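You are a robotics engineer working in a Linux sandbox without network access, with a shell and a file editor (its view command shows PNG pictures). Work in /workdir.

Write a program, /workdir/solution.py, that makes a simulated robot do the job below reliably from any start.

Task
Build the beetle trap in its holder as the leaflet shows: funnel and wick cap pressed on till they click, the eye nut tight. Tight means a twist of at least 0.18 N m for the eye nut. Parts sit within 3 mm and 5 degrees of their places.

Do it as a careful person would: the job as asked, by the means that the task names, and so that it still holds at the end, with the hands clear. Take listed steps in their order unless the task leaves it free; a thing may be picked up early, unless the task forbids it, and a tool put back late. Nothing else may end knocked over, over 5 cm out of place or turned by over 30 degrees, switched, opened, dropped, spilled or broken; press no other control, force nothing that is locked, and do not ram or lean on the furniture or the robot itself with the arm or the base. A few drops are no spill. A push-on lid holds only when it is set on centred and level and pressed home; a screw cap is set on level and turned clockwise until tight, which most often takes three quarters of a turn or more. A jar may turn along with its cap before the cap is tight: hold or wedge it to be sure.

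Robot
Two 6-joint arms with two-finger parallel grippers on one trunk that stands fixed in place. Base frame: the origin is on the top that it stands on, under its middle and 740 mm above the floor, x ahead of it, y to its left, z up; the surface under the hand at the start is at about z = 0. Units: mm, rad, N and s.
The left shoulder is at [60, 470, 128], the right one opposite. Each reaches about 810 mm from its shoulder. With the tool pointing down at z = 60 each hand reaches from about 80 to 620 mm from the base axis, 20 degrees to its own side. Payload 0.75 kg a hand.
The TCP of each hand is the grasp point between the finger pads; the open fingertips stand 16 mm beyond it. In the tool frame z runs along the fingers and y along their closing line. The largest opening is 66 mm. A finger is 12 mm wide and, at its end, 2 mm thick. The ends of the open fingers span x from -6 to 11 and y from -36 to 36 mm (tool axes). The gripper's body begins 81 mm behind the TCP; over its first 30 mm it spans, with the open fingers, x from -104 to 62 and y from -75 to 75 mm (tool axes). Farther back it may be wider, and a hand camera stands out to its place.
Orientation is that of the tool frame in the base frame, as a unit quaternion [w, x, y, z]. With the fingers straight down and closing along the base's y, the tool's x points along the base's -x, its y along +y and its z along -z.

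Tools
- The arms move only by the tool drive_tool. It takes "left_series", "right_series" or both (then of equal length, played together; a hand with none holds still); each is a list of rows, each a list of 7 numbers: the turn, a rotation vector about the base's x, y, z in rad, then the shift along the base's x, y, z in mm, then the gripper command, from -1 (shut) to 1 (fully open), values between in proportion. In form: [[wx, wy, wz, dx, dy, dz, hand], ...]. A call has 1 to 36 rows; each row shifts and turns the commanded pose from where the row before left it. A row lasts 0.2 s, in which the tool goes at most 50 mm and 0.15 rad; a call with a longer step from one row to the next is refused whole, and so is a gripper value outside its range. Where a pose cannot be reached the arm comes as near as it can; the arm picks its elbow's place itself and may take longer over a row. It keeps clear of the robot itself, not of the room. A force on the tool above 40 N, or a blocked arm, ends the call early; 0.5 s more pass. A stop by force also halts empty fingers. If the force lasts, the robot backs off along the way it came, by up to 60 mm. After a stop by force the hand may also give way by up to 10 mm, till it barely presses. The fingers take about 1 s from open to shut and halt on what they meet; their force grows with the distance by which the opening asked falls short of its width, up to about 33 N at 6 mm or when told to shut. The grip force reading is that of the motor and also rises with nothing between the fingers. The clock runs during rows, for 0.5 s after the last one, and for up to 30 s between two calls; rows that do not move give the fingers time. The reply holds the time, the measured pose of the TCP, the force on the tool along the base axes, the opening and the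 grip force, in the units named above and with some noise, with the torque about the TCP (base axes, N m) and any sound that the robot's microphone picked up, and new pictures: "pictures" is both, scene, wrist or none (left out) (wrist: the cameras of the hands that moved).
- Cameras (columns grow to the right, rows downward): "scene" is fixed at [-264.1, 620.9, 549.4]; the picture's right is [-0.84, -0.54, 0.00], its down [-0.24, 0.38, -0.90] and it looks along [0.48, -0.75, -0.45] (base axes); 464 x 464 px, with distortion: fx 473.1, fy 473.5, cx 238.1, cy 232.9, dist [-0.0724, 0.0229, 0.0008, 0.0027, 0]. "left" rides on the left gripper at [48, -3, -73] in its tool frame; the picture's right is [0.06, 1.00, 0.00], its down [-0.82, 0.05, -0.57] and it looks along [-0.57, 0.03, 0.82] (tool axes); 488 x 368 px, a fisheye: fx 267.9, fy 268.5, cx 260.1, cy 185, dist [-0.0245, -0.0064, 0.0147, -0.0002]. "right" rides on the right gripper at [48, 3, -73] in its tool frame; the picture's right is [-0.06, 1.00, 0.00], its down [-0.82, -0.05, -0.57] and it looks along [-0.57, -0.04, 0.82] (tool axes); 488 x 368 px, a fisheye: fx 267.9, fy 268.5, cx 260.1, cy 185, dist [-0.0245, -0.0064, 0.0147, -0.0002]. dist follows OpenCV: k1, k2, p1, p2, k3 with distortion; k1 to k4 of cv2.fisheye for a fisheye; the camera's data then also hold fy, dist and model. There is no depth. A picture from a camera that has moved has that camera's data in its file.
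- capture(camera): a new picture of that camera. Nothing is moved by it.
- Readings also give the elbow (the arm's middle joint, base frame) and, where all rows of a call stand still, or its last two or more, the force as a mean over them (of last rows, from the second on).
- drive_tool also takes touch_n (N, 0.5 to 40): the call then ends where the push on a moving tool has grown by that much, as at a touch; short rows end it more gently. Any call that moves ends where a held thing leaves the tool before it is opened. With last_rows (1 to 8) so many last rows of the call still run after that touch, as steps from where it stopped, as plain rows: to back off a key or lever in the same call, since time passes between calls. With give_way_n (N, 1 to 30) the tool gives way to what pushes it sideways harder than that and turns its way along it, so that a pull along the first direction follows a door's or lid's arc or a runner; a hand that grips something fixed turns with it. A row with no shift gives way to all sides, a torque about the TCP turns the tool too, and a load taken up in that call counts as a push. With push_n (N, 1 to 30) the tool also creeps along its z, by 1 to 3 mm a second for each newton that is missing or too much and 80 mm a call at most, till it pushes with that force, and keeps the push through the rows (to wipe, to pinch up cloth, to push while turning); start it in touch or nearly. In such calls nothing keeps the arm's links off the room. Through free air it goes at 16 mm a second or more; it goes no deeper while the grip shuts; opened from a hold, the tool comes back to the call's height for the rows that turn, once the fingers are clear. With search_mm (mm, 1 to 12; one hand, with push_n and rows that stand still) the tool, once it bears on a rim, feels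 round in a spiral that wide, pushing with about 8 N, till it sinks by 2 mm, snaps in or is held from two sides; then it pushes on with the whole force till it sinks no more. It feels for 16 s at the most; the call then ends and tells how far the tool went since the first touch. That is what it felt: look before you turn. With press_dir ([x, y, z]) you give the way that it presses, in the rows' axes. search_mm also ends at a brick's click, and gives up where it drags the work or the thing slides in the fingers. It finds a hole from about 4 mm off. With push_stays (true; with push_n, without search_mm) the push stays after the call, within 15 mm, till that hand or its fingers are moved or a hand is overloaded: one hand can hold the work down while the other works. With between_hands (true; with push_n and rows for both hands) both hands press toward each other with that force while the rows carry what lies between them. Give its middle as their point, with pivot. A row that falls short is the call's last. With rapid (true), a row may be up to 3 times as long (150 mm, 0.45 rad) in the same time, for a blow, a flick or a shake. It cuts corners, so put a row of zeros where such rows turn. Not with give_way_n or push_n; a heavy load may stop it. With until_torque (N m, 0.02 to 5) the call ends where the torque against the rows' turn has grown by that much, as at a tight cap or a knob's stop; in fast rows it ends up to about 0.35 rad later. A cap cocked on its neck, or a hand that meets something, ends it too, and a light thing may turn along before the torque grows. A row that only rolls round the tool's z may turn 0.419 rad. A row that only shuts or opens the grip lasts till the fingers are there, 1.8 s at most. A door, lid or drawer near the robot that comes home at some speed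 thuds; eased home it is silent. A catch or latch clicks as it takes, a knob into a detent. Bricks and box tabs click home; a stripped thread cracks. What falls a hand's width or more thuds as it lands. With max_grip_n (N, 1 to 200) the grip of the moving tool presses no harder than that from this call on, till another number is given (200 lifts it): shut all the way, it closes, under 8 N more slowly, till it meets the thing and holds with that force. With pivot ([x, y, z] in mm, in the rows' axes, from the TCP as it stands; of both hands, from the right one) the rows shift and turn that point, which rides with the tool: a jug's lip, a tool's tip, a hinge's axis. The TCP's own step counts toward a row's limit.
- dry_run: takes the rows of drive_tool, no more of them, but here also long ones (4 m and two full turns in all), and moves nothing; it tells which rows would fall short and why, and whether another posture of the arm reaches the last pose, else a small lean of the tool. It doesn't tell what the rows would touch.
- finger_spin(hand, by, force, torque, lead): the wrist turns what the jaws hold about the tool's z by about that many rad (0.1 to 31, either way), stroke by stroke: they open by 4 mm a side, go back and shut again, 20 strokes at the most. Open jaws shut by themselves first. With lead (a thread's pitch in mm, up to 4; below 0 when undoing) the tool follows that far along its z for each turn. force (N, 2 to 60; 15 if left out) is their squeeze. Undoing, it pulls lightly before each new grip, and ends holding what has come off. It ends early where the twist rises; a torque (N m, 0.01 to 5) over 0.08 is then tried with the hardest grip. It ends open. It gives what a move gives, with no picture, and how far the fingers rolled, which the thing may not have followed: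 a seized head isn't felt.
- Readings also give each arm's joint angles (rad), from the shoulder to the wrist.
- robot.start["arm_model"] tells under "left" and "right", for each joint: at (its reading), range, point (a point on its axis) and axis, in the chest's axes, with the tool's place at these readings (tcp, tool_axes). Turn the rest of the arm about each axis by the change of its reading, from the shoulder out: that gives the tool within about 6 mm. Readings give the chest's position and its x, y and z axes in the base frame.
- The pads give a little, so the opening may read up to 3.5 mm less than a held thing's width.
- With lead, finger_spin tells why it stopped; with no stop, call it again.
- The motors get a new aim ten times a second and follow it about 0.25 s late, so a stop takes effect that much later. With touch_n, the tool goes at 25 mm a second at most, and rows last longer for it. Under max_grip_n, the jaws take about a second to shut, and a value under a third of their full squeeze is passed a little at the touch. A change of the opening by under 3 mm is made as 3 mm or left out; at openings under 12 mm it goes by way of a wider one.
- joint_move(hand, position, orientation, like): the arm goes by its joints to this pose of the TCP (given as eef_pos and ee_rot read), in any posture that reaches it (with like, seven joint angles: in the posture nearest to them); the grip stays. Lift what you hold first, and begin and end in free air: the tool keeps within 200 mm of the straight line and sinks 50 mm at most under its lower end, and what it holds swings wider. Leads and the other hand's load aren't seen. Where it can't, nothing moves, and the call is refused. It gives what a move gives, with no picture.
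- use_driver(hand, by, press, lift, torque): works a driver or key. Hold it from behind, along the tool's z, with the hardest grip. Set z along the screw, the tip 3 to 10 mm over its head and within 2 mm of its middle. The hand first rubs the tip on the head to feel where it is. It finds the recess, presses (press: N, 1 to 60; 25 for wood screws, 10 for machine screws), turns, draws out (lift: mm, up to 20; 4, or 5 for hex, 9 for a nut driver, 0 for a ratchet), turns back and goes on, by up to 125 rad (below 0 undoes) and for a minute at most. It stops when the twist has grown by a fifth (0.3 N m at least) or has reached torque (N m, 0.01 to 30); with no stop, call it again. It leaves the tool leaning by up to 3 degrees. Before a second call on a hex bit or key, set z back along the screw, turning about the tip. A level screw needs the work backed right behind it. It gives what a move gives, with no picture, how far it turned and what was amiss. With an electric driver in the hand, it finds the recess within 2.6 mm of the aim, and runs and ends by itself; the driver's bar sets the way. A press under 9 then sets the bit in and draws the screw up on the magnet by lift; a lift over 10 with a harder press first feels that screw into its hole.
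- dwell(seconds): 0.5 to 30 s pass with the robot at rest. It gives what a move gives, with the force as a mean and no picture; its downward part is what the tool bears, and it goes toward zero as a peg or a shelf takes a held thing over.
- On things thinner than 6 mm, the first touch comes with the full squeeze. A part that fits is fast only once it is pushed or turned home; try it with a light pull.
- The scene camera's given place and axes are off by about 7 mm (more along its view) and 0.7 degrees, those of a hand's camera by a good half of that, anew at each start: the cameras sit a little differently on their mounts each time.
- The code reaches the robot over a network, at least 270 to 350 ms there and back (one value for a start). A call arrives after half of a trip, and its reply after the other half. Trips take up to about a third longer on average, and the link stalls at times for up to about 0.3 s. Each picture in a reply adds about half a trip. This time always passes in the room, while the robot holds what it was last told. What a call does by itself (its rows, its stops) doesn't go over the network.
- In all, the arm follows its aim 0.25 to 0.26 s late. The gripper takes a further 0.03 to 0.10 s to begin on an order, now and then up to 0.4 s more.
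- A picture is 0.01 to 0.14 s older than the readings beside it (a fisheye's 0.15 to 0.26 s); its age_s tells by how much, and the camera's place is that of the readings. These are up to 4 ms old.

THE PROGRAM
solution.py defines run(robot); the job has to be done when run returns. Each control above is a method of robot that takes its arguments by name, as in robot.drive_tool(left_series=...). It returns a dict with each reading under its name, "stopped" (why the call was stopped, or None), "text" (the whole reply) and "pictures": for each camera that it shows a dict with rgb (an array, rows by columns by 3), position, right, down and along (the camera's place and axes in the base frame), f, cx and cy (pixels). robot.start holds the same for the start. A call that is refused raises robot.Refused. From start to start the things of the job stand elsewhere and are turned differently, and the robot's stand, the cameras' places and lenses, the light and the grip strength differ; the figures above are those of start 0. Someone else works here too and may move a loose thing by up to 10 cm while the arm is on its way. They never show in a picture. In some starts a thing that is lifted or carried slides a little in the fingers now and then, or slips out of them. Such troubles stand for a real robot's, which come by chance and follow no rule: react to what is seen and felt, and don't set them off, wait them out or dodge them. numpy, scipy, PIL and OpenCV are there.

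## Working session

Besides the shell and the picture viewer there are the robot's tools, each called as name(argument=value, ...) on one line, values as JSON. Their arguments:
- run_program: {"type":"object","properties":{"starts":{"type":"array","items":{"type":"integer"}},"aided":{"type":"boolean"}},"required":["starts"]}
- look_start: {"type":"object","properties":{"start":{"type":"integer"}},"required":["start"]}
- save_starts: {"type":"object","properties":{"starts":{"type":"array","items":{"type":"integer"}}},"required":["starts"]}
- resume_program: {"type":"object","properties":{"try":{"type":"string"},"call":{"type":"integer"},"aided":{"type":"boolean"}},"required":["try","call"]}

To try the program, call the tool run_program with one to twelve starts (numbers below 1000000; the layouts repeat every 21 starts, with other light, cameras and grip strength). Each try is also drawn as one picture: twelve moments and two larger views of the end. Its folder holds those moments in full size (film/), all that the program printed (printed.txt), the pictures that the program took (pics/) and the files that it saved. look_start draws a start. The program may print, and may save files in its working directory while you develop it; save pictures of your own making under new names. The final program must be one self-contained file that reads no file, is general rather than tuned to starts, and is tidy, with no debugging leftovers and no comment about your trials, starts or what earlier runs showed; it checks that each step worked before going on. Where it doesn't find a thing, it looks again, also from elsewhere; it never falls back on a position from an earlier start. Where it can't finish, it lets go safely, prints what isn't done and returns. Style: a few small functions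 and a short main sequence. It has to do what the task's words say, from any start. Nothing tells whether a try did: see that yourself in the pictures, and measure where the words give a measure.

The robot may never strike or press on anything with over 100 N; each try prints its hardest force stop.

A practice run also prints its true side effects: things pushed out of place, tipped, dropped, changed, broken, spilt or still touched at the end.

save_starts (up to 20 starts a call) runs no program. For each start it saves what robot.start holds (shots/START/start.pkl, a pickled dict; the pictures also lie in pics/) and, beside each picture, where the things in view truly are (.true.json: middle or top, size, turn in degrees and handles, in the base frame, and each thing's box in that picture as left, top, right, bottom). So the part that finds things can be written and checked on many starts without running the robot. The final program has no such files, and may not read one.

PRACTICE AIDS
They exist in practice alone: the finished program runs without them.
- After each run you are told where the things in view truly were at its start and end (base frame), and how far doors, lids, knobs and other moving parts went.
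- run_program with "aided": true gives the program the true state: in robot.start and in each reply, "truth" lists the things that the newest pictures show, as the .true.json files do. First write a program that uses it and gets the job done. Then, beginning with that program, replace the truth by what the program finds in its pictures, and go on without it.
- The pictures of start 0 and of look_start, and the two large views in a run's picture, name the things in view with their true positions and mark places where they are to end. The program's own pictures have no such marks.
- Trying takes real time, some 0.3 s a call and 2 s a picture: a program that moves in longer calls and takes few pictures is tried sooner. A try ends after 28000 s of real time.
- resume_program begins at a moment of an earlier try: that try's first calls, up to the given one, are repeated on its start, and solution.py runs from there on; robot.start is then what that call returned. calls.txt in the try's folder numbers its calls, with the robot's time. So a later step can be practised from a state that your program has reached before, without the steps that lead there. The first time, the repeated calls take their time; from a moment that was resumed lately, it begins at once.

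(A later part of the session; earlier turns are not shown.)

View /workdir/m1.png

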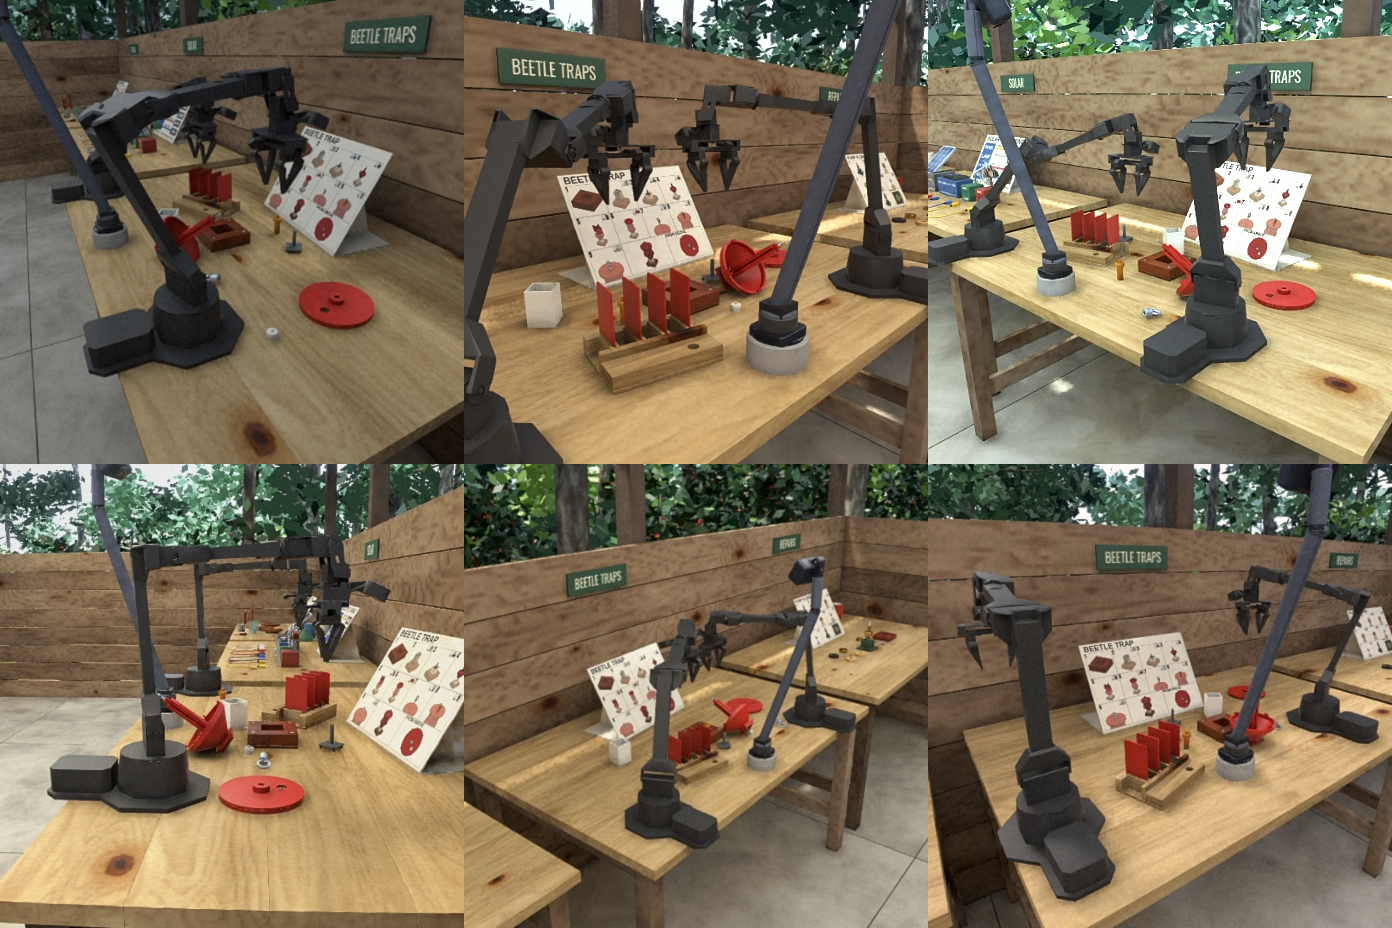

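View /workdir/m2.png

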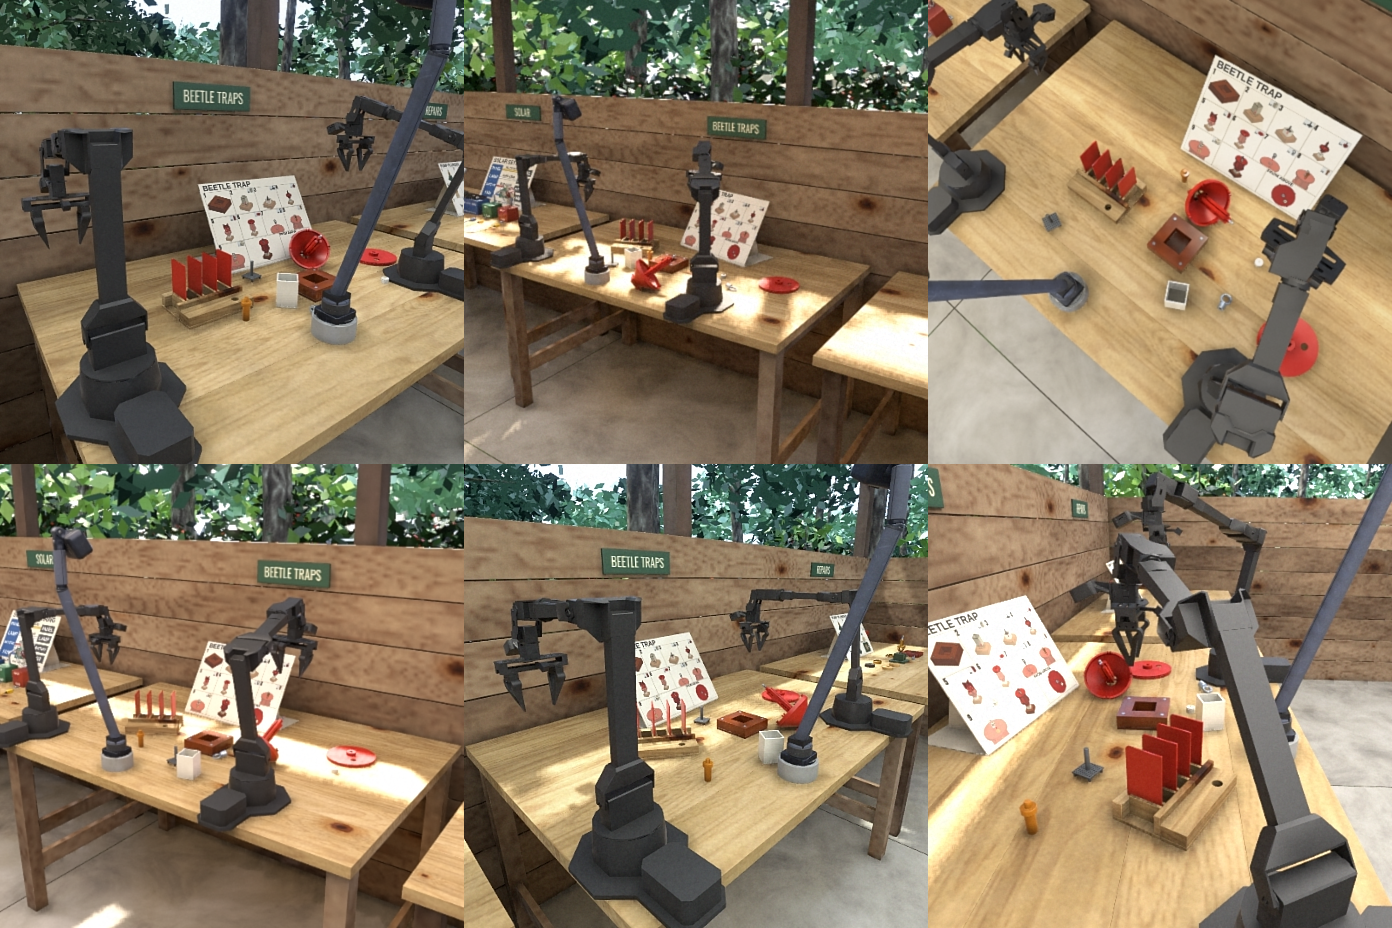

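```bash
mkdir -p /workdir/dev; cd /workdir; cat > dev/base0.py <<'E'
import numpy as np, cv2, pickle, time
from scipy.spatial.transform import Rotation as Rot
np.set_printoptions(precision=2,suppress=True,linewidth=160)
def unit(v): v=np.asarray(v,float); return v/np.linalg.norm(v)
def qR(q): return Rot.from_quat([q[1],q[2],q[3],q[0]]).as_matrix()
def rv(v): return Rot.from_rotvec(v).as_matrix()
DOWN=np.diag([-1.,1,-1])
def Rz(d): return rv([0,0,np.radians(d)])
def Ry(d): return rv([0,np.radians(d),0])
def Rx(d): return rv([np.radians(d),0,0])
LOG=[]
class Arm:
    def __init__(s,robot,side):
        s.r=robot;s.side=side;s.last=robot.start;s.g=1.0
        s.p=np.array(s.last[side+'_eef_pos']);s.R=qR(s.last[side+'_ee_rot'])
    def pose(s): return np.array(s.last[s.side+'_eef_pos']),qR(s.last[s.side+'_ee_rot'])
    def go(s,p,R=None,g=None,step=30,hold=1,**k):
        p0,R0=s.pose()
        if R is None:R=R0
        if g is not None:s.g=g
        d=np.array(p)-p0;w=Rot.from_matrix(R@R0.T).as_rotvec()
        n=int(max(1,np.ceil(np.linalg.norm(d)/step),np.ceil(np.linalg.norm(w)/0.12)))
        rows=[[*(w/n),*(d/n),s.g]]*n+[[0]*6+[s.g]]*hold
        rows=[[float(x) for x in r] for r in rows]
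        while rows:
            s.last=s.r.drive_tool(**{s.side+'_series':rows[:36]},**k);rows=rows[36:]
        p1,R1=s.pose()
        print(s.side,'go',np.array(p),'->',p1-p,np.degrees(Rot.from_matrix(R1@R.T).as_rotvec()),s.last['stopped'],s.last[s.side+'_wrist_force'])
        return s.last
    def snap(s,tag=''):
        r=s.r.capture(camera=s.side)
        LOG.append(dict(tag=tag,side=s.side,reply={k:v for k,v in r.items()},last={k:v for k,v in s.last.items() if k!='pictures'}))
        return r
def dump(): pickle.dump(LOG,open('log.pkl','wb'))
E
cat dev/base0.py > solution.py; cat >> solution.py <<'E'
def run(robot):
    import os
    print(os.getcwd(), os.listdir('.'), [m for m in dir(robot) if not m.startswith('_')])
    R=Arm(robot,'right');L=Arm(robot,'left')
    L.go([330,400,260],DOWN)
    print(L.last['text'])
    T=Ry(-35)@DOWN
    R.go([440,-150,280],T)
    r=R.snap();print(r.keys(),r['text'])
    for z,x in((270,560),(195,530),(130,490)):
        for y in ((-220,-130,-40,50) if z!=195 else (50,-40,-130,-220)):
            R.go([x,y,z+15],T);R.snap()
    dump()
E
```

```text
(no output)
```

run_program(starts=[0], aided=true)

```text
start 0: the program ran to its end; ended at 30 s after 27 calls; force stops 0; side effects: none; picture: runs/004_start0/film.png
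truly, at the start (base frame, mm): catch jar middle [63.0, 135.0, 38.0], turned 152.0 degrees; drain strainer middle [400.0, 70.0, 29.0], turned 140.0 degrees; trap fin middle [269.0, 228.0, 70.0], turned -9.0 degrees; trap fin middle [261.0, 183.0, 70.0], turned -9.0 degrees; trap fin middle [254.0, 139.0, 70.0], turned -9.0 degrees; trap fin middle [247.0, 94.0, 70.0], turned -9.0 degrees; trap roof middle [361.0, -419.0, 12.0], turned 63.0 degrees; lure vial middle [365.0, 201.0, 30.0], turned -74.0 degrees; trap funnel middle [372.0, -161.0, 77.0], turned 162.0 degrees; eye nut middle [265.0, -270.0, 8.0], turned -174.0 degrees; wick cap middle [201.0, -330.0, 10.0], turned -147.0 degrees; fin rack middle [234.0, 165.0, 22.0], turned -99.0 degrees; trap leaflet middle [624.0, -81.0, 133.0], turned -90.0 degrees
truly, at the end (base frame, mm): catch jar middle [63.0, 135.0, 38.0], turned 152.0 degrees; drain strainer middle [400.0, 70.0, 29.0], turned 140.0 degrees; trap fin middle [269.0, 228.0, 70.0], turned -9.0 degrees; trap fin middle [261.0, 183.0, 70.0], turned -9.0 degrees; trap fin middle [254.0, 139.0, 70.0], turned -9.0 degrees; trap fin middle [247.0, 94.0, 70.0], turned -9.0 degrees; trap roof middle [361.0, -419.0, 12.0], turned 63.0 degrees; lure vial middle [365.0, 201.0, 30.0], turned -74.0 degrees; trap funnel middle [372.0, -161.0, 77.0], turned 162.0 degrees; eye nut middle [265.0, -270.0, 8.0], turned -174.0 degrees; wick cap middle [201.0, -330.0, 10.0], turned -147.0 degrees; trap leaflet middle [624.0, -81.0, 133.0], turned -90.0 degrees; fin rack middle [234.0, 165.0, 22.0], turned -99.0 degrees
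/workdir/runs/004_start0 ['.link', 'solution.py', 'printed.txt', 'pics'] ['Refused', 'start']
left go [330 400 260] -> [ 2.  -1.1  3.3] [-0.46  0.8   0.23] None [9.7, -2.4, 6.1]
t: 3.1
left_eef_pos: [332.0, 398.9, 263.3]
left_ee_rot: [-0.007, -0.002, 1.0, -0.004]
left_wrist_force: [9.7, -2.4, 6.1]
left_torque: [0.08, 0.05, 0.04]
left_grip_width: 66.0
left_gripper_force: 0.0
left_joint angles: [0.248, -0.244, 0.0, 1.717, 0.01, 1.682, 0.253]
left_elbow: [45.9, 473.9, 433.9]
right_eef_pos: [336.4, -249.3, 248.6]
right_ee_rot: [-0.004, -0.001, 1.0, -0.003]
right_wrist_force: [-1.1, -0.2, -0.6]
right_torque: [0.1, 0.01, -0.01]
right_grip_width: 66.0
right_gripper_force: 0.0
right_joint angles: [0.674, -0.009, 0.0, 1.515, 0.0, 1.649, 0.672]
right_elbow: [103.9, -433.9, 428.9]
left joints allow a turn about the tool's z of: [3.142, -2.793]
chest position: [0.0, -0.2, 128.0]
chest axes: [[1.0, 0.0, 0.0], [0.0, 1.0, 0.0], [0.0, 0.0, 1.0]]
right go [ 440 -150  280] -> [-2.2 -2.9 -2.1] [-0.36  0.45  0.37] None [-8.1, -11.1, -7.0]
dict_keys(['stopped', 'text', 'taken', 'truth', 'pictures']) taken
right go [ 560 -220  285] -> [-0.2  2.7  0. ] [ 0.54 -0.28 -0.19] None [-14.8, -8.9, -9.2]
right go [ 560 -130  285] -> [ 1.8 -1.7 -2.6] [-0.22 -0.02 -0.07] None [1.2, 1.6, 3.2]
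right go [560 -40 285] -> [  2.1 -91.   -5.2] [-0.36  0.2   0.01] None [3.5, 4.0, 5.1]
right go [560  50 285] -> [   1.8 -181.2   -2.1] [-0.14 -0.06  0.07] None [-8.0, -7.9, -4.4]
right go [530  50 210] -> [  29.2 -172.6   67.5] [-0.25 -0.02  0.4 ] None [-6.5, -7.2, -3.0]
right go [530 -40 210] -> [-3.2 -2.3 -2. ] [-0.14 -0.17  0.07] None [-5.3, -7.2, -1.8]
right go [ 530 -130  210] -> [  1.8   5.2 -16.4] [-1.28  1.28 -0.52] None [13.9, 15.2, 3.8]
right go [ 530 -220  210] -> [ 2.9 -0.5  4.8] [ 0.65  0.45 -0.16] None [13.2, 9.3, 3.9]
right go [ 490 -220  145] -> [-3.7 -2.4  3.7] [ 0.22 -0.28  0.07] None [9.6, 8.3, 0.3]
right go [ 490 -130  145] -> [-1.8 -1.3 11.1] [ 0.44 -1.25  0.14] None [-7.7, -9.9, -2.5]
right go [490 -40 145] -> [ 1.5 -2.  -1.6] [ 0.04 -0.17  0.25] None [-11.4, -16.4, -4.9]
right go [490  50 145] -> [  3.2 -37.5  -2.3] [-0.07 -0.06 -0.14] None [-5.9, -9.1, -1.6]
```

```bash
cd /workdir; ls -R runs/004_start0; cat runs/004_start0/calls.txt | cut -c1-200 | head -20; cat > dev/mont.py <<'E'
import sys,cv2,numpy as np
def mont(files,out,cols=3,rot=False,scale=1,label=True):
    ims=[]
    for f in files:
        im=cv2.imread(f) if isinstance(f,str) else f.copy()
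        if rot: im=np.ascontiguousarray(im[::-1,::-1])
        if scale!=1: im=cv2.resize(im,None,fx=scale,fy=scale,interpolation=cv2.INTER_CUBIC)
        if label and isinstance(f,str): cv2.putText(im,f.split('/')[-1][:-4],(3,14),0,0.5,(0,255,255),1)
        ims.append(im)
    h=max(i.shape[0] for i in ims);w=max(i.shape[1] for i in ims)
    ims=[cv2.copyMakeBorder(i,0,h-i.shape[0],0,w-i.shape[1],0) for i in ims]
    while len(ims)%cols: ims.append(np.zeros_like(ims[0]))
    cv2.imwrite(out,np.vstack([np.hstack(ims[i:i+cols]) for i in range(0,len(ims),cols)]))
if __name__=='__main__':
    a=sys.argv[1:];mont(a[4:],a[0],int(a[1]),a[2]=='1',float(a[3]))
E
python3 dev/mont.py m.png 4 1 1 $(ls runs/004_start0/pics/*right.png | tail -12)
```

```text
runs/004_start0:
calls.txt
film
film.png
log.pkl
pics
printed.txt
solution.py

runs/004_start0/film:
00_0s.png
01_5s.png
02_5s.png
03_10s.png
04_10s.png
05_17s.png
06_17s.png
07_23s.png
08_23s.png
09_30s.png
10_30s.png
11_30s.png

runs/004_start0/pics:
000_left.json
000_left.png
000_right.json
000_right.png
000_scene.json
000_scene.png
004_right.json
004_right.png
006_right.json
006_right.png
008_right.json
008_right.png
011_right.json
011_right.png
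013_right.json
013_right.png
015_right.json
015_right.png
018_right.json
018_right.png
020_right.json
020_right.png
022_right.json
022_right.png
025_right.json
025_right.png
027_right.json
027_right.png
029_right.json
029_right.png
032_right.json
032_right.png
1 3.1 s drive_tool
2 5.3 s drive_tool
3 5.6 s capture
4 7.8 s drive_tool
5 8.1 s capture
6 10.1 s drive_tool
7 10.4 s capture
8 11.5 s drive_tool
9 11.8 s capture
10 13.0 s drive_tool
11 13.3 s capture
12 14.5 s drive_tool
13 14.8 s capture
14 16.7 s drive_tool
15 17.0 s capture
16 18.9 s drive_tool
17 19.2 s capture
18 21.1 s drive_tool
19 21.4 s capture
20 23.2 s drive_tool
```

View /workdir/m.png

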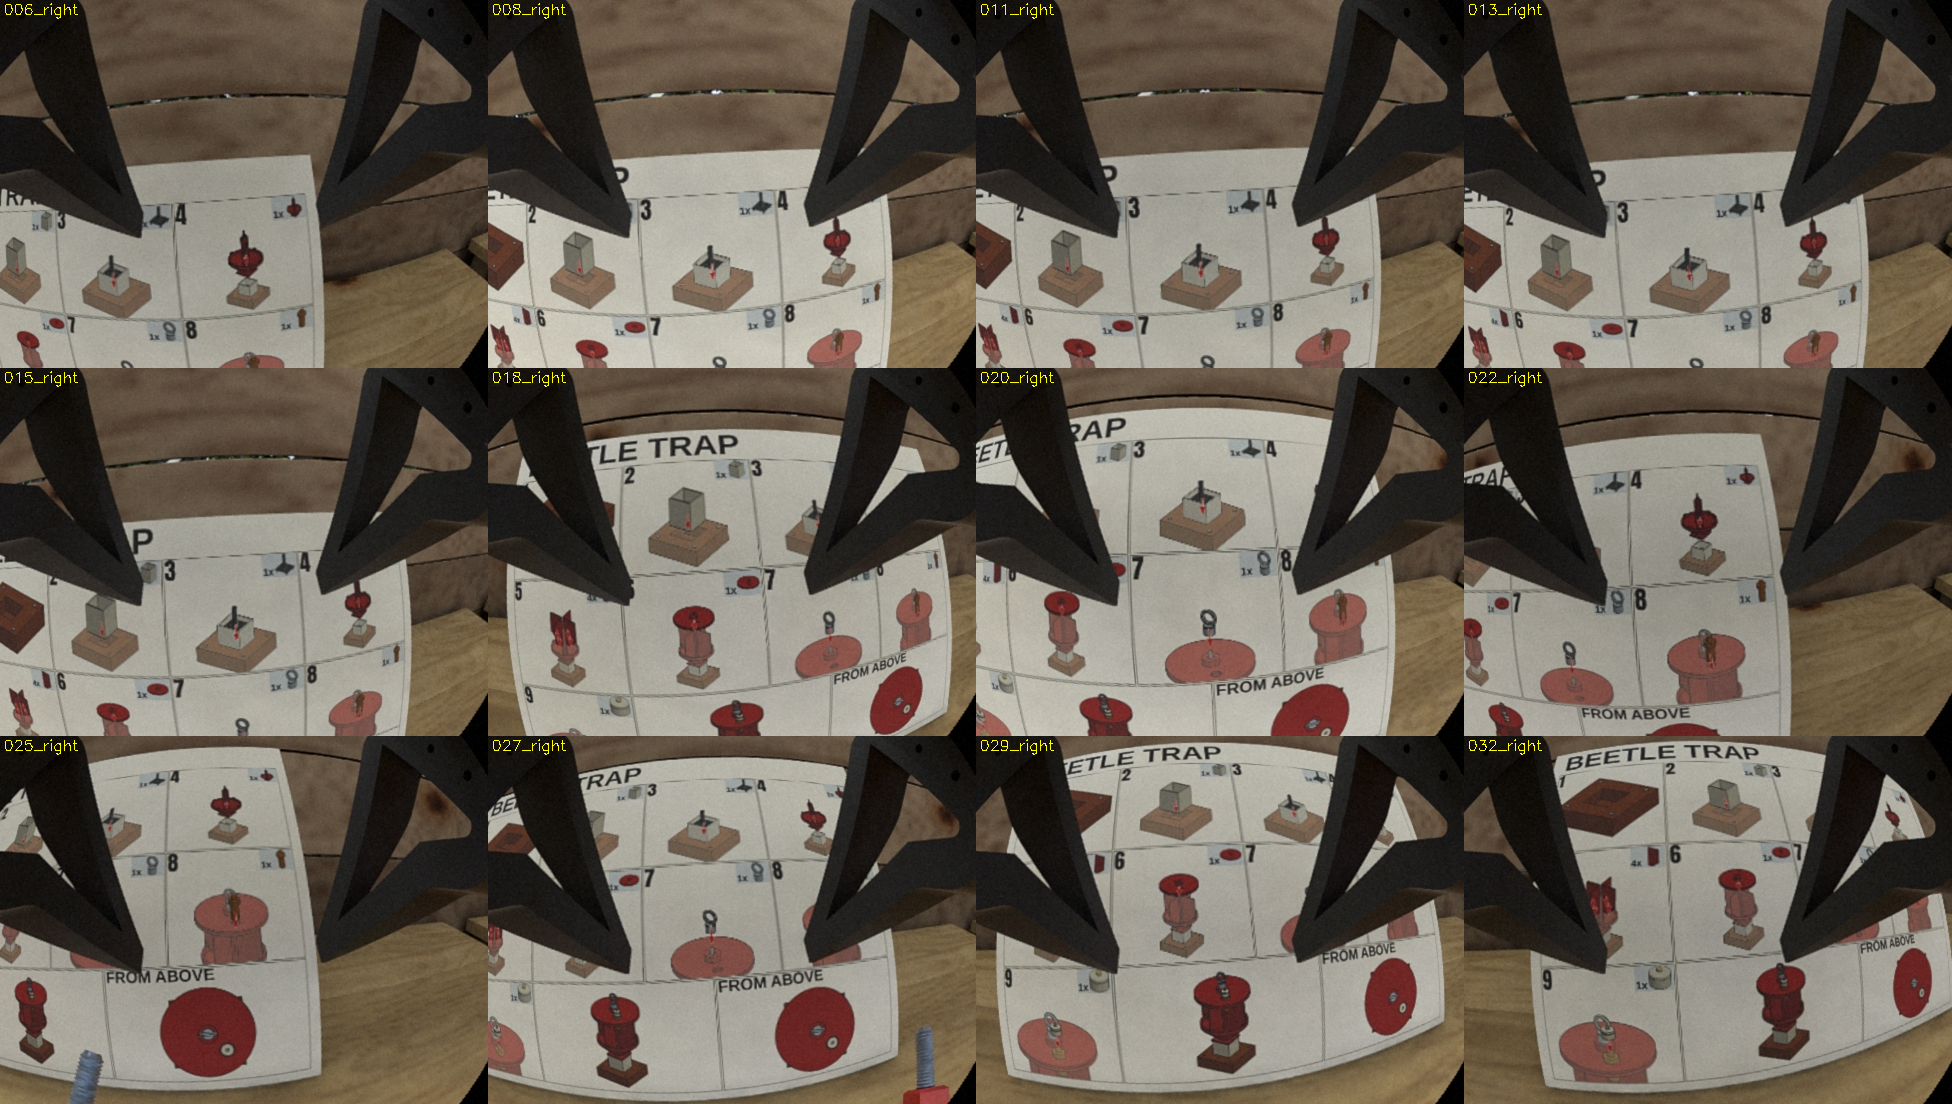

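```bash
cd /workdir; cat >> dev/base0.py <<'E'
SH={'left':np.array([60,470,128.]),'right':np.array([60,-470,128.])}
def fk(side,q):
    m=1 if side=='right' else -1
    q1,q2,q4,q5,q6,q7=m*q[0],q[1],q[3],m*q[4],q[5],m*q[6]
    A=rv([0,0,q1])@rv([0,q2,0]);e=SH[side]+A@[59.5,0,300]
    B=A@rv([0,q4-np.pi/2,0]);w=e+B@[300,0,0]
    C=B@rv([q5,0,0])@rv([0,q6,0])@rv([q7,0,0])
    return w+C@[200,0,0],C@np.array([[0,0,1],[0,1,0],[-1,0,0.]])
def ik(side,p,R):
    m=1 if side=='right' else -1
    w=np.array(p)-R[:,2]*200-SH[side]
    q1=np.arctan2(w[1],w[0]);r=np.hypot(w[0],w[1]);D=np.hypot(r,w[2]);a=np.hypot(59.5,300)
    if D>a+300-1 or D<60:return None
    el=np.arctan2(w[2],r)
    up=el+np.arccos((a*a+D*D-300**2)/(2*a*D));fo=el-np.arccos((300**2+D*D-a*a)/(2*300*D))
    q2=np.arctan2(300,59.5)-up;q4=np.pi/2-q2-fo
    B=rv([0,0,q1])@rv([0,-fo,0])
    M=B.T@R@np.array([[0,0,1],[0,1,0],[-1,0,0.]]).T
    q6=np.arccos(np.clip(M[0,0],-1,1));q5=np.arctan2(M[1,0],-M[2,0]);q7=np.arctan2(M[0,1],M[0,2])
    q=np.array([m*q1,q2,0,q4,m*q5,q6,m*q7])
    if abs(q1)>3.0 or not -1.8<q2<1.2 or q4>3.08 or abs(q5)>3 or q6>2.17 or abs(q7)>3.0:return None
    return q
CAMT=np.array([48,0,-73.])
def look(target,dist,az,pitch,roll=0):
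    """tool pose with camera axis heading az, pitch from vertical, at dist from target"""
    R=Rz(az)@Ry(-(pitch-35))@DOWN
    al=R@np.array([-0.57,0,0.82]);R=rv(al*np.radians(roll))@R
    return np.array(target)-al*dist-R@CAMT,R
E
cat > t.py <<'E'
exec(open('dev/base0.py').read())
for s in range(6):
    d=pickle.load(open(f'shots/{s}/start.pkl','rb'))
    for side in('left','right'):
        p,R=fk(side,d[side+'_joint angles'])
        print(side,p-d[side+'_eef_pos'],np.degrees(Rot.from_matrix(R@qR(d[side+'_ee_rot']).T).as_rotvec()),ik(side,p,R)-d[side+'_joint angles'])
        c=d['pictures'][side];R=qR(d[side+'_ee_rot'])
        print('   ',R.T@(c['position']-d[side+'_eef_pos']),(R.T@np.array([c['right'],c['down'],c['along']]).T).T.round(3).tolist(),c['f'],c['fy'],c['cx'],c['cy'],c['dist'].tolist(),c['rgb'].shape)
L=pickle.load(open('runs/004_start0/log.pkl','rb'))
for l in L[:6]:
    d=l['last'];p,R=fk('right',d['right_joint angles']);print(p-d['right_eef_pos'],np.degrees(Rot.from_matrix(R@qR(d['right_ee_rot']).T).as_rotvec()),d['right_joint angles'])
print(L[0]['reply']['truth'],L[0]['reply']['taken'])
E
python3 t.py
```

```text
left [-0.11 -0.18 -0.62] [-0.    0.14 -0.11] [ 0.  0.  0. -0.  0.  0.  0.]
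    [ 48.09  -1.66 -73.95] [[0.06, 0.998, 0.0], [-0.818, 0.049, -0.574], [-0.573, 0.034, 0.819]] 267.9 268.5 260.1 185.0 [-0.0245, -0.0064, 0.0147, -0.0002] (368, 488, 3)
right [-0.31 -0.28 -0.63] [-0.14  0.14  0.  ] [ 0. -0.  0.  0. -0. -0.  0.]
    [ 47.08   3.06 -72.85] [[-0.06, 0.998, 0.001], [-0.818, -0.048, -0.574], [-0.573, -0.035, 0.819]] 267.9 268.5 260.1 185.0 [-0.0245, -0.0064, 0.0147, -0.0002] (368, 488, 3)
left [0.21 0.09 0.42] [-0.15 -0.09  0.  ] [ 0.  0.  0. -0.  0.  0.  0.]
    [ 48.09  -1.72 -73.44] [[0.061, 0.998, 0.001], [-0.816, 0.051, -0.576], [-0.575, 0.035, 0.818]] 267.9 268.5 260.1 185.0 [-0.0245, -0.0064, 0.0147, -0.0002] (368, 488, 3)
right [ 0.15 -0.29 -0.  ] [ 0.03 -0.01 -0.06] [-0. -0.  0.  0. -0. -0.  0.]
    [ 47.32   3.01 -72.76] [[-0.059, 0.998, 0.001], [-0.817, -0.048, -0.575], [-0.574, -0.035, 0.818]] 267.9 268.5 260.1 185.0 [-0.0245, -0.0064, 0.0147, -0.0002] (368, 488, 3)
left [ 0.29 -0.21  0.16] [-0.   -0.09  0.01] [ 0. -0.  0.  0.  0.  0.  0.]
    [ 47.93  -1.74 -73.63] [[0.06, 0.998, -0.001], [-0.817, 0.048, -0.574], [-0.573, 0.036, 0.819]] 267.9 268.5 260.1 185.0 [-0.0245, -0.0064, 0.0147, -0.0002] (368, 488, 3)
right [-0.15 -0.13 -0.2 ] [ 0.12  0.08 -0.06] [ 0.  0.  0. -0.  0.  0.  0.]
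    [ 47.03   2.86 -72.94] [[-0.061, 0.998, -0.003], [-0.817, -0.052, -0.574], [-0.573, -0.033, 0.819]] 267.9 268.5 260.1 185.0 [-0.0245, -0.0064, 0.0147, -0.0002] (368, 488, 3)
left [-0.45 -0.2  -0.38] [ 0.02  0.07 -0.11] [ 0. -0.  0.  0.  0. -0.  0.]
    [ 48.29  -1.81 -73.84] [[0.06, 0.998, 0.0], [-0.816, 0.049, -0.575], [-0.574, 0.034, 0.818]] 267.9 268.5 260.1 185.0 [-0.0245, -0.0064, 0.0147, -0.0002] (368, 488, 3)
right [-0.35 -0.28 -0.28] [-0.02 -0.03  0.1 ] [ 0. -0.  0.  0. -0. -0.  0.]
    [ 47.38   2.72 -72.86] [[-0.059, 0.998, -0.0], [-0.816, -0.049, -0.577], [-0.576, -0.034, 0.817]] 267.9 268.5 260.1 185.0 [-0.0245, -0.0064, 0.0147, -0.0002] (368, 488, 3)
left [-0.03  0.03  0.05] [-0.    0.02 -0.01] [ 0.  0.  0. -0.  0.  0.  0.]
    [ 47.83  -1.74 -73.64] [[0.06, 0.998, -0.001], [-0.816, 0.048, -0.577], [-0.575, 0.036, 0.817]] 267.9 268.5 260.1 185.0 [-0.0245, -0.0064, 0.0147, -0.0002] (368, 488, 3)
right [-0.05 -0.15 -0.38] [-0.02  0.06 -0.03] [ 0.  0.  0. -0.  0.  0.  0.]
    [ 44.84   2.77 -69.88] [[-0.062, 0.998, -0.002], [-0.816, -0.052, -0.576], [-0.575, -0.034, 0.817]] 267.9 268.5 260.1 185.0 [-0.0245, -0.0064, 0.0147, -0.0002] (368, 488, 3)
left [-0.67 -0.03 -0.28] [-0.    0.14 -0.06] [0. 0. 0. 0. 0. 0. 0.]
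    [ 48.04  -2.   -73.82] [[0.062, 0.998, -0.001], [-0.817, 0.05, -0.575], [-0.574, 0.036, 0.818]] 267.9 268.5 260.1 185.0 [-0.0245, -0.0064, 0.0147, -0.0002] (368, 488, 3)
right [-0.32 -0.17 -0.42] [0.   0.15 0.11] [-0.  0.  0. -0. -0.  0. -0.]
    [ 47.18   2.61 -72.94] [[-0.057, 0.998, -0.0], [-0.817, -0.047, -0.574], [-0.573, -0.033, 0.819]] 267.9 268.5 260.1 185.0 [-0.0245, -0.0064, 0.0147, -0.0002] (368, 488, 3)
[-0.01 -0.08  0.06] [-0.01 -0.    0.07] [0.876, 0.188, 0.0, 1.279, -0.471, 1.292, 0.909]
[ 0.18 -0.3  -0.31] [-0.11  0.05  0.06] [0.579, 0.379, 0.0, 0.979, -0.333, 1.264, 0.6]
[ 0.22 -0.16 -0.24] [ 0.01  0.02 -0.07] [0.719, 0.77, 0.0, 0.3, -0.391, 1.588, 0.616]
[ 0.03 -0.29  0.06] [-0.01  0.03  0.06] [0.719, 0.77, 0.0, 0.307, -0.389, 1.585, 0.614]
[ 0.24 -0.15  0.28] [ 0.02 -0.04  0.03] [0.719, 0.773, 0.0, 0.291, -0.389, 1.59, 0.611]
[ 0.41 -0.61 -0.9 ] [-0.09  0.16  0.03] [0.733, 0.796, 0.0, 0.269, -0.393, 1.597, 0.616]
[{'name': 'catch jar', 'centre': [63.0, 135.0, 38.0], 'size': [54.0, 54.0, 75.0], 'yaw': 152.0, 'tilt': 0, 'foot_top_z': [0.0, 75.0]}, {'name': 'drain strainer', 'centre': [400.0, 70.0, 29.0], 'size': [45.0, 45.0, 58.0], 'yaw': 140.0, 'tilt': 0, 'foot_top_z': [0.0, 58.0]}, {'name': 'trap fin', 'centre': [269.0, 228.0, 70.0], 'size': [66.0, 3.0, 124.0], 'yaw': -9.0, 'tilt': 0, 'foot_top_z': [8.0, 132.0]}, {'name': 'trap fin', 'centre': [261.0, 183.0, 70.0], 'size': [66.0, 3.0, 124.0], 'yaw': -9.0, 'tilt': 0, 'foot_top_z': [8.0, 132.0]}, {'name': 'trap fin', 'centre': [254.0, 139.0, 70.0], 'size': [66.0, 3.0, 124.0], 'yaw': -9.0, 'tilt': 0, 'foot_top_z': [8.0, 132.0]}, {'name': 'trap fin', 'centre': [247.0, 94.0, 70.0], 'size': [66.0, 3.0, 124.0], 'yaw': -9.0, 'tilt': 0, 'foot_top_z': [8.0, 132.0]}, {'name': 'trap roof', 'centre': [361.0, -419.0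, 12.0], 'size': [157.0, 157.0, 24.0], 'yaw': 63.0, 'tilt': 0, 'foot_top_z': [0.0, 24.0]}, {'name': 'lure vial', 'centre': [365.0, 201.0, 30.0], 'size': [26.0, 26.0, 60.0], 'yaw': -74.0, 'tilt': 0, 'foot_top_z': [0.0, 60.0]}, {'name': 'trap funnel', 'centre': [372.0, -161.0, 77.0], 'size': [136.0, 136.0, 198.0], 'yaw': 162.0, 'tilt': 54, 'foot_top_z': [-36.0, 190.0]}, {'name': 'eye nut', 'centre': [265.0, -270.0, 8.0], 'size': [35.0, 20.0, 51.0], 'yaw': -174.0, 'tilt': 104, 'foot_top_z': [-8.0, 24.0]}, {'name': 'wick cap', 'centre': [201.0, -330.0, 10.0], 'size': [22.0, 22.0, 19.0], 'yaw': -147.0, 'tilt': 0, 'foot_top_z': [0.0, 19.0]}, {'name': 'trap leaflet', 'centre': [624.0, -81.0, 133.0], 'size': [420.0, 193.0, 265.0], 'yaw': -90.0, 'tilt': 0, 'foot_top_z': [0.0, 265.0]}, {'name': 'fin rack', 'centre': [234.0, 165.0, 22.0], 'size': [190.0, 140.0, 44.0], 'yaw': -99.0, 'tilt': 0, 'foot_top_z': [0.0, 44.0]}] 
```

```bash
cd /workdir; cat >> dev/base0.py <<'E'
def hand_pts(w=66):
    P=[]
    for z in np.arange(16,-82,-8):
        for s in(-1,1):
            for y in (w/2,w/2+3+(16-z)*0.4):
                for x in(-6-(16-z)*.12,11+(16-z)*.12):P.append([x,s*y,z])
    for z in(-81,-111,-150):
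        for x in np.linspace(-104,62,8):
            for y in np.linspace(-75,75,7):P.append([x,y,z])
    return np.array(P)
HP=hand_pts()
def obstacles(truth):
    O=[]
    for t in truth:
        c=t['centre'];sz=t['size']
        if t['name']=='trap leaflet':continue
        r=np.hypot(sz[0],sz[1])/2
        if t['name']=='trap roof':r=80
        if t['name']=='trap funnel':r=125
        O.append((c[0],c[1],r,t['foot_top_z'][1] if t['name']!='trap funnel' else 165))
    O+=[(0,0,70,900),(60,470,110,500),(60,-470,110,500),(270,-75,80,45)]
    return O
def free(p,R,O,m=12):
    P=p+HP@R.T
    if P[:,2].min()<m:return False
    if ((P[:,0]>515+P[:,2]*0.55)&(P[:,2]<290)&(P[:,1]>-310)&(P[:,1]<150)).any():return False
    for x,y,r,h in O:
        if ((np.hypot(P[:,0]-x,P[:,1]-y)<r+m)&(P[:,2]<h+m)).any():return False
    return True
def goj(A,p,R,O):
    """joint-interpolated move, lifted till free"""
    p0,R0=A.pose()
    for h in (0,60,120,180,240):
        way=[(p0,R0),(np.array([p0[0],p0[1],max(h,p0[2])]),R0),(np.array([p[0],p[1],max(h,p[2])]),R),(p,R)]
        qs=[ik(A.side,*w) for w in way]
        if any(q is None for q in qs):continue
        path=[fk(A.side,a+(b-a)*t) for a,b in zip(qs,qs[1:]) for n in [int(np.abs(b-a).max()/0.05)+1] for t in np.arange(1,n+1)/n]
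        if all(free(*x,O,6) for x in path):break
    else: return False
    rows=[];pp,RR=p0,R0
    for i,(a,B) in enumerate(path):
        nx=path[min(i+1,len(path)-1)]
        if i==len(path)-1 or np.linalg.norm(nx[0]-pp)>45 or Rot.from_matrix(nx[1]@RR.T).magnitude()>0.14:
            rows.append([float(x) for x in [*Rot.from_matrix(B@RR.T).as_rotvec(),*(a-pp),A.g]]);pp,RR=a,B
    rows+=[[0.]*6+[A.g]]*2
    while rows:
        A.last=A.r.drive_tool(**{A.side+'_series':rows[:36]});rows=rows[36:]
    p1,R1=A.pose()
    print(A.side,np.round(p),(p1-p).round(1),np.degrees(Rot.from_matrix(R1@R.T).as_rotvec()).round(1),A.last['stopped'])
    return True
E
cat > t.py <<'E'
exec(open('dev/base0.py').read())
for s in range(21):
    d=pickle.load(open(f'shots/{s}/start.pkl','rb'))
    print([(c['f'],c['cx'],c['cy'],c['rgb'].shape[:2]) for c in d['pictures'].values()])
E
python3 t.py
cat dev/base0.py > solution.py; cat >> solution.py <<'E'
def run(robot):
    R=Arm(robot,'right');L=Arm(robot,'left')
    T={}
    for t in robot.start['truth']:T.setdefault(t['name'],[]).append(np.array(t['centre']))
    O=obstacles(robot.start['truth'])
    goj(L,np.array([330,420,260.]),DOWN,O)
    def views(A,name,c,lst):
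        for dist,az,pitch in lst:
            for dd in(0,20,40,60,80):
                p,Rm=look(c,dist+dd,az,pitch)
                Rm=rv(Rm[:,1]*0.2)@Rm if 0 else Rm
                if ik(A.side,p,Rm) is not None and free(p,Rm,O) and goj(A,p,Rm,O):
                    A.snap(f'{name} {dist+dd} {az} {pitch}');print(len(LOG)-1,LOG[-1]['tag']);break
    std=lambda d,azs:[(d,a,p) for a in azs for p in(5,45)]
    views(R,'roof',T['trap roof'][0],std(150,(-60,10,80)))
    views(R,'cap',T['wick cap'][0],std(130,(-30,45))+[(140,45,70)])
    views(R,'nut',T['eye nut'][0],std(130,(-30,45,100)))
    views(R,'funnel',T['trap funnel'][0],[(200,a,p) for a in(-60,0,45,90,135,170) for p in (10,60)])
    views(R,'holder',np.array([270,-75,30]),std(170,(0,60,120)))
    goj(R,np.array([330,-400,260.]),DOWN,O)
    views(L,'vial',T['lure vial'][0],std(140,(-100,-40))+[(140,-60,75)])
    views(L,'strainer',T['drain strainer'][0],std(140,(-100,-40))+[(140,-60,70)])
    views(L,'rack',T['fin rack'][0]+[0,0,30],std(200,(-160,-100,-45,10))+[(200,-100,75)])
    views(L,'jar',T['catch jar'][0],std(160,(-160,-100))+[(160,-100,70)])
    dump()
E
```

```text
[(473.1, 238.1, 232.9, (464, 464)), (267.9, 260.1, 185.0, (368, 488)), (267.9, 260.1, 185.0, (368, 488))]
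[(491.2, 238.1, 232.9, (464, 464)), (267.9, 260.1, 185.0, (368, 488)), (267.9, 260.1, 185.0, (368, 488))]
[(369.6, 238.1, 232.9, (464, 464)), (267.9, 260.1, 185.0, (368, 488)), (267.9, 260.1, 185.0, (368, 488))]
[(584.2, 238.1, 232.9, (464, 464)), (267.9, 260.1, 185.0, (368, 488)), (267.9, 260.1, 185.0, (368, 488))]
[(426.0, 238.1, 232.9, (464, 464)), (267.9, 260.1, 185.0, (368, 488)), (267.9, 260.1, 185.0, (368, 488))]
[(584.2, 238.1, 232.9, (464, 464)), (267.9, 260.1, 185.0, (368, 488)), (267.9, 260.1, 185.0, (368, 488))]
[(388.5, 238.1, 232.9, (464, 464)), (267.9, 260.1, 185.0, (368, 488)), (267.9, 260.1, 185.0, (368, 488))]
[(435.3, 238.1, 232.9, (464, 464)), (267.9, 260.1, 185.0, (368, 488)), (267.9, 260.1, 185.0, (368, 488))]
[(481.6, 238.1, 232.9, (464, 464)), (267.9, 260.1, 185.0, (368, 488)), (267.9, 260.1, 185.0, (368, 488))]
[(535.9, 238.1, 232.9, (464, 464)), (267.9, 260.1, 185.0, (368, 488)), (267.9, 260.1, 185.0, (368, 488))]
[(584.2, 238.1, 232.9, (464, 464)), (267.9, 260.1, 185.0, (368, 488)), (267.9, 260.1, 185.0, (368, 488))]
[(364.3, 238.1, 232.9, (464, 464)), (267.9, 260.1, 185.0, (368, 488)), (267.9, 260.1, 185.0, (368, 488))]
[(386.2, 238.1, 232.9, (464, 464)), (267.9, 260.1, 185.0, (368, 488)), (267.9, 260.1, 185.0, (368, 488))]
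[(584.2, 238.1, 232.9, (464, 464)), (267.9, 260.1, 185.0, (368, 488)), (267.9, 260.1, 185.0, (368, 488))]
[(434.2, 238.1, 232.9, (464, 464)), (267.9, 260.1, 185.0, (368, 488)), (267.9, 260.1, 185.0, (368, 488))]
[(584.2, 238.1, 232.9, (464, 464)), (267.9, 260.1, 185.0, (368, 488)), (267.9, 260.1, 185.0, (368, 488))]
[(370.5, 238.1, 232.9, (464, 464)), (267.9, 260.1, 185.0, (368, 488)), (267.9, 260.1, 185.0, (368, 488))]
[(403.3, 238.1, 232.9, (464, 464)), (267.9, 260.1, 185.0, (368, 488)), (267.9, 260.1, 185.0, (368, 488))]
[(399.3, 238.1, 232.9, (464, 464)), (267.9, 260.1, 185.0, (368, 488)), (267.9, 260.1, 185.0, (368, 488))]
[(326.8, 238.1, 232.9, (464, 464)), (267.9, 260.1, 185.0, (368, 488)), (267.9, 260.1, 185.0, (368, 488))]
[(584.2, 238.1, 232.9, (464, 464)), (267.9, 260.1, 185.0, (368, 488)), (267.9, 260.1, 185.0, (368, 488))]
```

run_program(starts=[0], aided=true)

```text
start 0: the program ran to its end; ended at 149 s after 70 calls; force stops 0; side effects: none; picture: runs/005_start0/film.png
truly, at the start (base frame, mm): catch jar middle [63.0, 135.0, 38.0], turned 152.0 degrees; drain strainer middle [400.0, 70.0, 29.0], turned 140.0 degrees; trap fin middle [269.0, 228.0, 70.0], turned -9.0 degrees; trap fin middle [261.0, 183.0, 70.0], turned -9.0 degrees; trap fin middle [254.0, 139.0, 70.0], turned -9.0 degrees; trap fin middle [247.0, 94.0, 70.0], turned -9.0 degrees; trap roof middle [361.0, -419.0, 12.0], turned 63.0 degrees; lure vial middle [365.0, 201.0, 30.0], turned -74.0 degrees; trap funnel middle [372.0, -161.0, 77.0], turned 162.0 degrees; eye nut middle [265.0, -270.0, 8.0], turned -174.0 degrees; wick cap middle [201.0, -330.0, 10.0], turned -147.0 degrees; fin rack middle [234.0, 165.0, 22.0], turned -99.0 degrees;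 trap leaflet middle [624.0, -81.0, 133.0], turned -90.0 degrees
truly, at the end (base frame, mm): catch jar middle [63.0, 135.0, 38.0], turned 152.0 degrees; drain strainer middle [400.0, 70.0, 29.0], turned 140.0 degrees; trap fin middle [269.0, 228.0, 70.0], turned -9.0 degrees; trap fin middle [261.0, 183.0, 70.0], turned -9.0 degrees; trap fin middle [254.0, 139.0, 70.0], turned -9.0 degrees; trap fin middle [247.0, 94.0, 70.0], turned -9.0 degrees; trap roof middle [361.0, -419.0, 12.0], turned 63.0 degrees; lure vial middle [365.0, 201.0, 30.0], turned -74.0 degrees; trap funnel middle [372.0, -161.0, 77.0], turned 162.0 degrees; eye nut middle [265.0, -270.0, 8.0], turned -174.0 degrees; wick cap middle [201.0, -330.0, 10.0], turned -147.0 degrees; fin rack middle [234.0, 165.0, 22.0], turned -99.0 degrees
 [ 353. -464.   55.] [-2.7  1.1 -8.8] [-0.   1.6  0. ] None
4 roof 150 80 45
right [ 189. -226.   93.] [ 2.6 -0.7  8.7] [-1.6  0.9 -0.2] None
5 nut 210 -30 45
right [ 213. -322.   79.] [-1.3 -0.5 -4. ] [-0.7  0.7  0.2] None
6 nut 190 45 45
right [ 280. -357.   93.] [-2.2 -1.8 -0.3] [ 0.9  0.9 -0.1] None
7 nut 210 100 45
right [ 360. -140.  207.] [ 4.2 -1.2 -3.8] [-0.9  0.7  0.4] None
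8 funnel 220 -60 10
right [ 347. -161.  207.] [0.6 2.3 2. ] [ 0.2  0.8 -0.6] None
9 funnel 220 0 10
right [ 222. -161.  162.] [-0.9  1.5  0.7] [-1.1 -0.2  0.7] None
10 funnel 260 0 60
right [ 266. -267.  162.] [-1.1 -1.4  1.7] [ 0.4  0.8 -0.1] None
11 funnel 260 45 60
right [ 372. -186.  207.] [ 1.5 -2.1 -2.8] [ 0.3  0.9 -0. ] None
12 funnel 220 90 10
right [ 372. -311.  162.] [-0.3  3.5  4.1] [ 0.2  0.2 -0.1] None
13 funnel 260 90 60
right [ 390. -179.  207.] [ 0.8 -2.8  1.3] [0.5 0.2 0.2] None
14 funnel 220 135 10
right [ 478. -267.  162.] [-1.6 -0.3 -7.5] [-0.2  0.5 -0.2] None
15 funnel 260 135 60
right [ 396. -165.  207.] [ 2.3  2.2 -9.7] [-1.   1.1  0.8] None
16 funnel 220 170 10
right [196. -75. 101.] [-0.4 -0.7 16.2] [-2.   1.4 -0.9] None
17 holder 190 0 45
right [ 330. -400.  260.] [ 2.7  2.5 -4. ] [-0.2  1.1 -0.2] None
left [367. 212. 142.] [-4.9  4.5  2.4] [-1.1  1.2  0.6] None
18 vial 200 -100 5
left [374. 253.  80.] [-0.5 -1.  -9.2] [0.5 0.8 0.2] None
19 vial 160 -100 45
left [360. 205.  82.] [-0.5  1.   7.5] [ 0.7 -0.5 -1.3] None
20 vial 140 -40 5
left [407. 108.  65.] [  0.5   1.7 -16.3] [1.  1.9 0.5] None
21 strainer 140 -100 45
left [360. 104.  79.] [ 0.8 -2.   3. ] [ 2.4 -1.1 -0.3] None
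22 strainer 160 -40 45
left [245. 169. 164.] [ 1.3 -2.5  8. ] [0.9 3.2 0.9] None
23 rack 200 -160 5
left [336. 202. 158.] [-2.3  0.5  7.8] [-1.2 -0.8  0.7] None
24 rack 240 -160 45
left [236. 176. 164.] [1.2 0.1 2.2] [ 0.2  0.3 -0.2] None
25 rack 200 -100 5
left [255. 286. 173.] [ 1.7 -2.1 -4.2] [1.  0.8 0.1] None
26 rack 260 -100 45
left [226. 173. 164.] [-1.8  3.4  2.1] [ 0.8 -0.9 -0.8] None
27 rack 200 -45 5
left [177. 222. 130.] [ 0.  -1.4 -2.5] [ 0.6 -0.2  0.1] None
28 rack 200 -45 45
left [223. 163. 164.] [-1.4  3.8  1.1] [ 0.4 -0.9  0. ] None
29 rack 200 10 5
left [154. 151. 130.] [ 0.6 -2.5 -5.1] [ 1.1  0.2 -0.1] None
30 rack 200 10 45
left [256. 291.  85.] [ 1.4 -0.3  9.5] [ 0.1  1.4 -1.4] None
31 rack 220 -100 75
left [126. 158. 102.] [-0.3 -0.4  2.3] [0.2 0.1 0.7] None
32 jar 180 -160 45
left [ 72. 187.  88.] [ 0.8  0.2 -7.6] [ 1.4 -0.  -0.3] None
33 jar 160 -100 45
```

```bash
cd /workdir; cat > dev/logm.py <<'E'
import sys,pickle,cv2,numpy as np
sys.path.insert(0,'/workdir/dev')
from mont import mont
run=sys.argv[1];idx=eval(sys.argv[2]);cols=int(sys.argv[3]);sc=float(sys.argv[4])
L=pickle.load(open(f'/workdir/runs/{run}/log.pkl','rb'));ims=[]
for i in idx:
    l=L[i];im=np.ascontiguousarray(l['reply']['pictures'][l['side']]['rgb'][::-1,::-1,::-1])
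    im=cv2.resize(im,None,fx=sc,fy=sc,interpolation=cv2.INTER_CUBIC)
    cv2.putText(im,f"{i} {l['tag']}",(3,14),0,0.5,(0,255,255),1);ims.append(im)
mont(ims,'/workdir/m.png',cols)
E
python3 dev/logm.py 005_start0 "range(0,18)" 4 1
```

```text
(no output)
```

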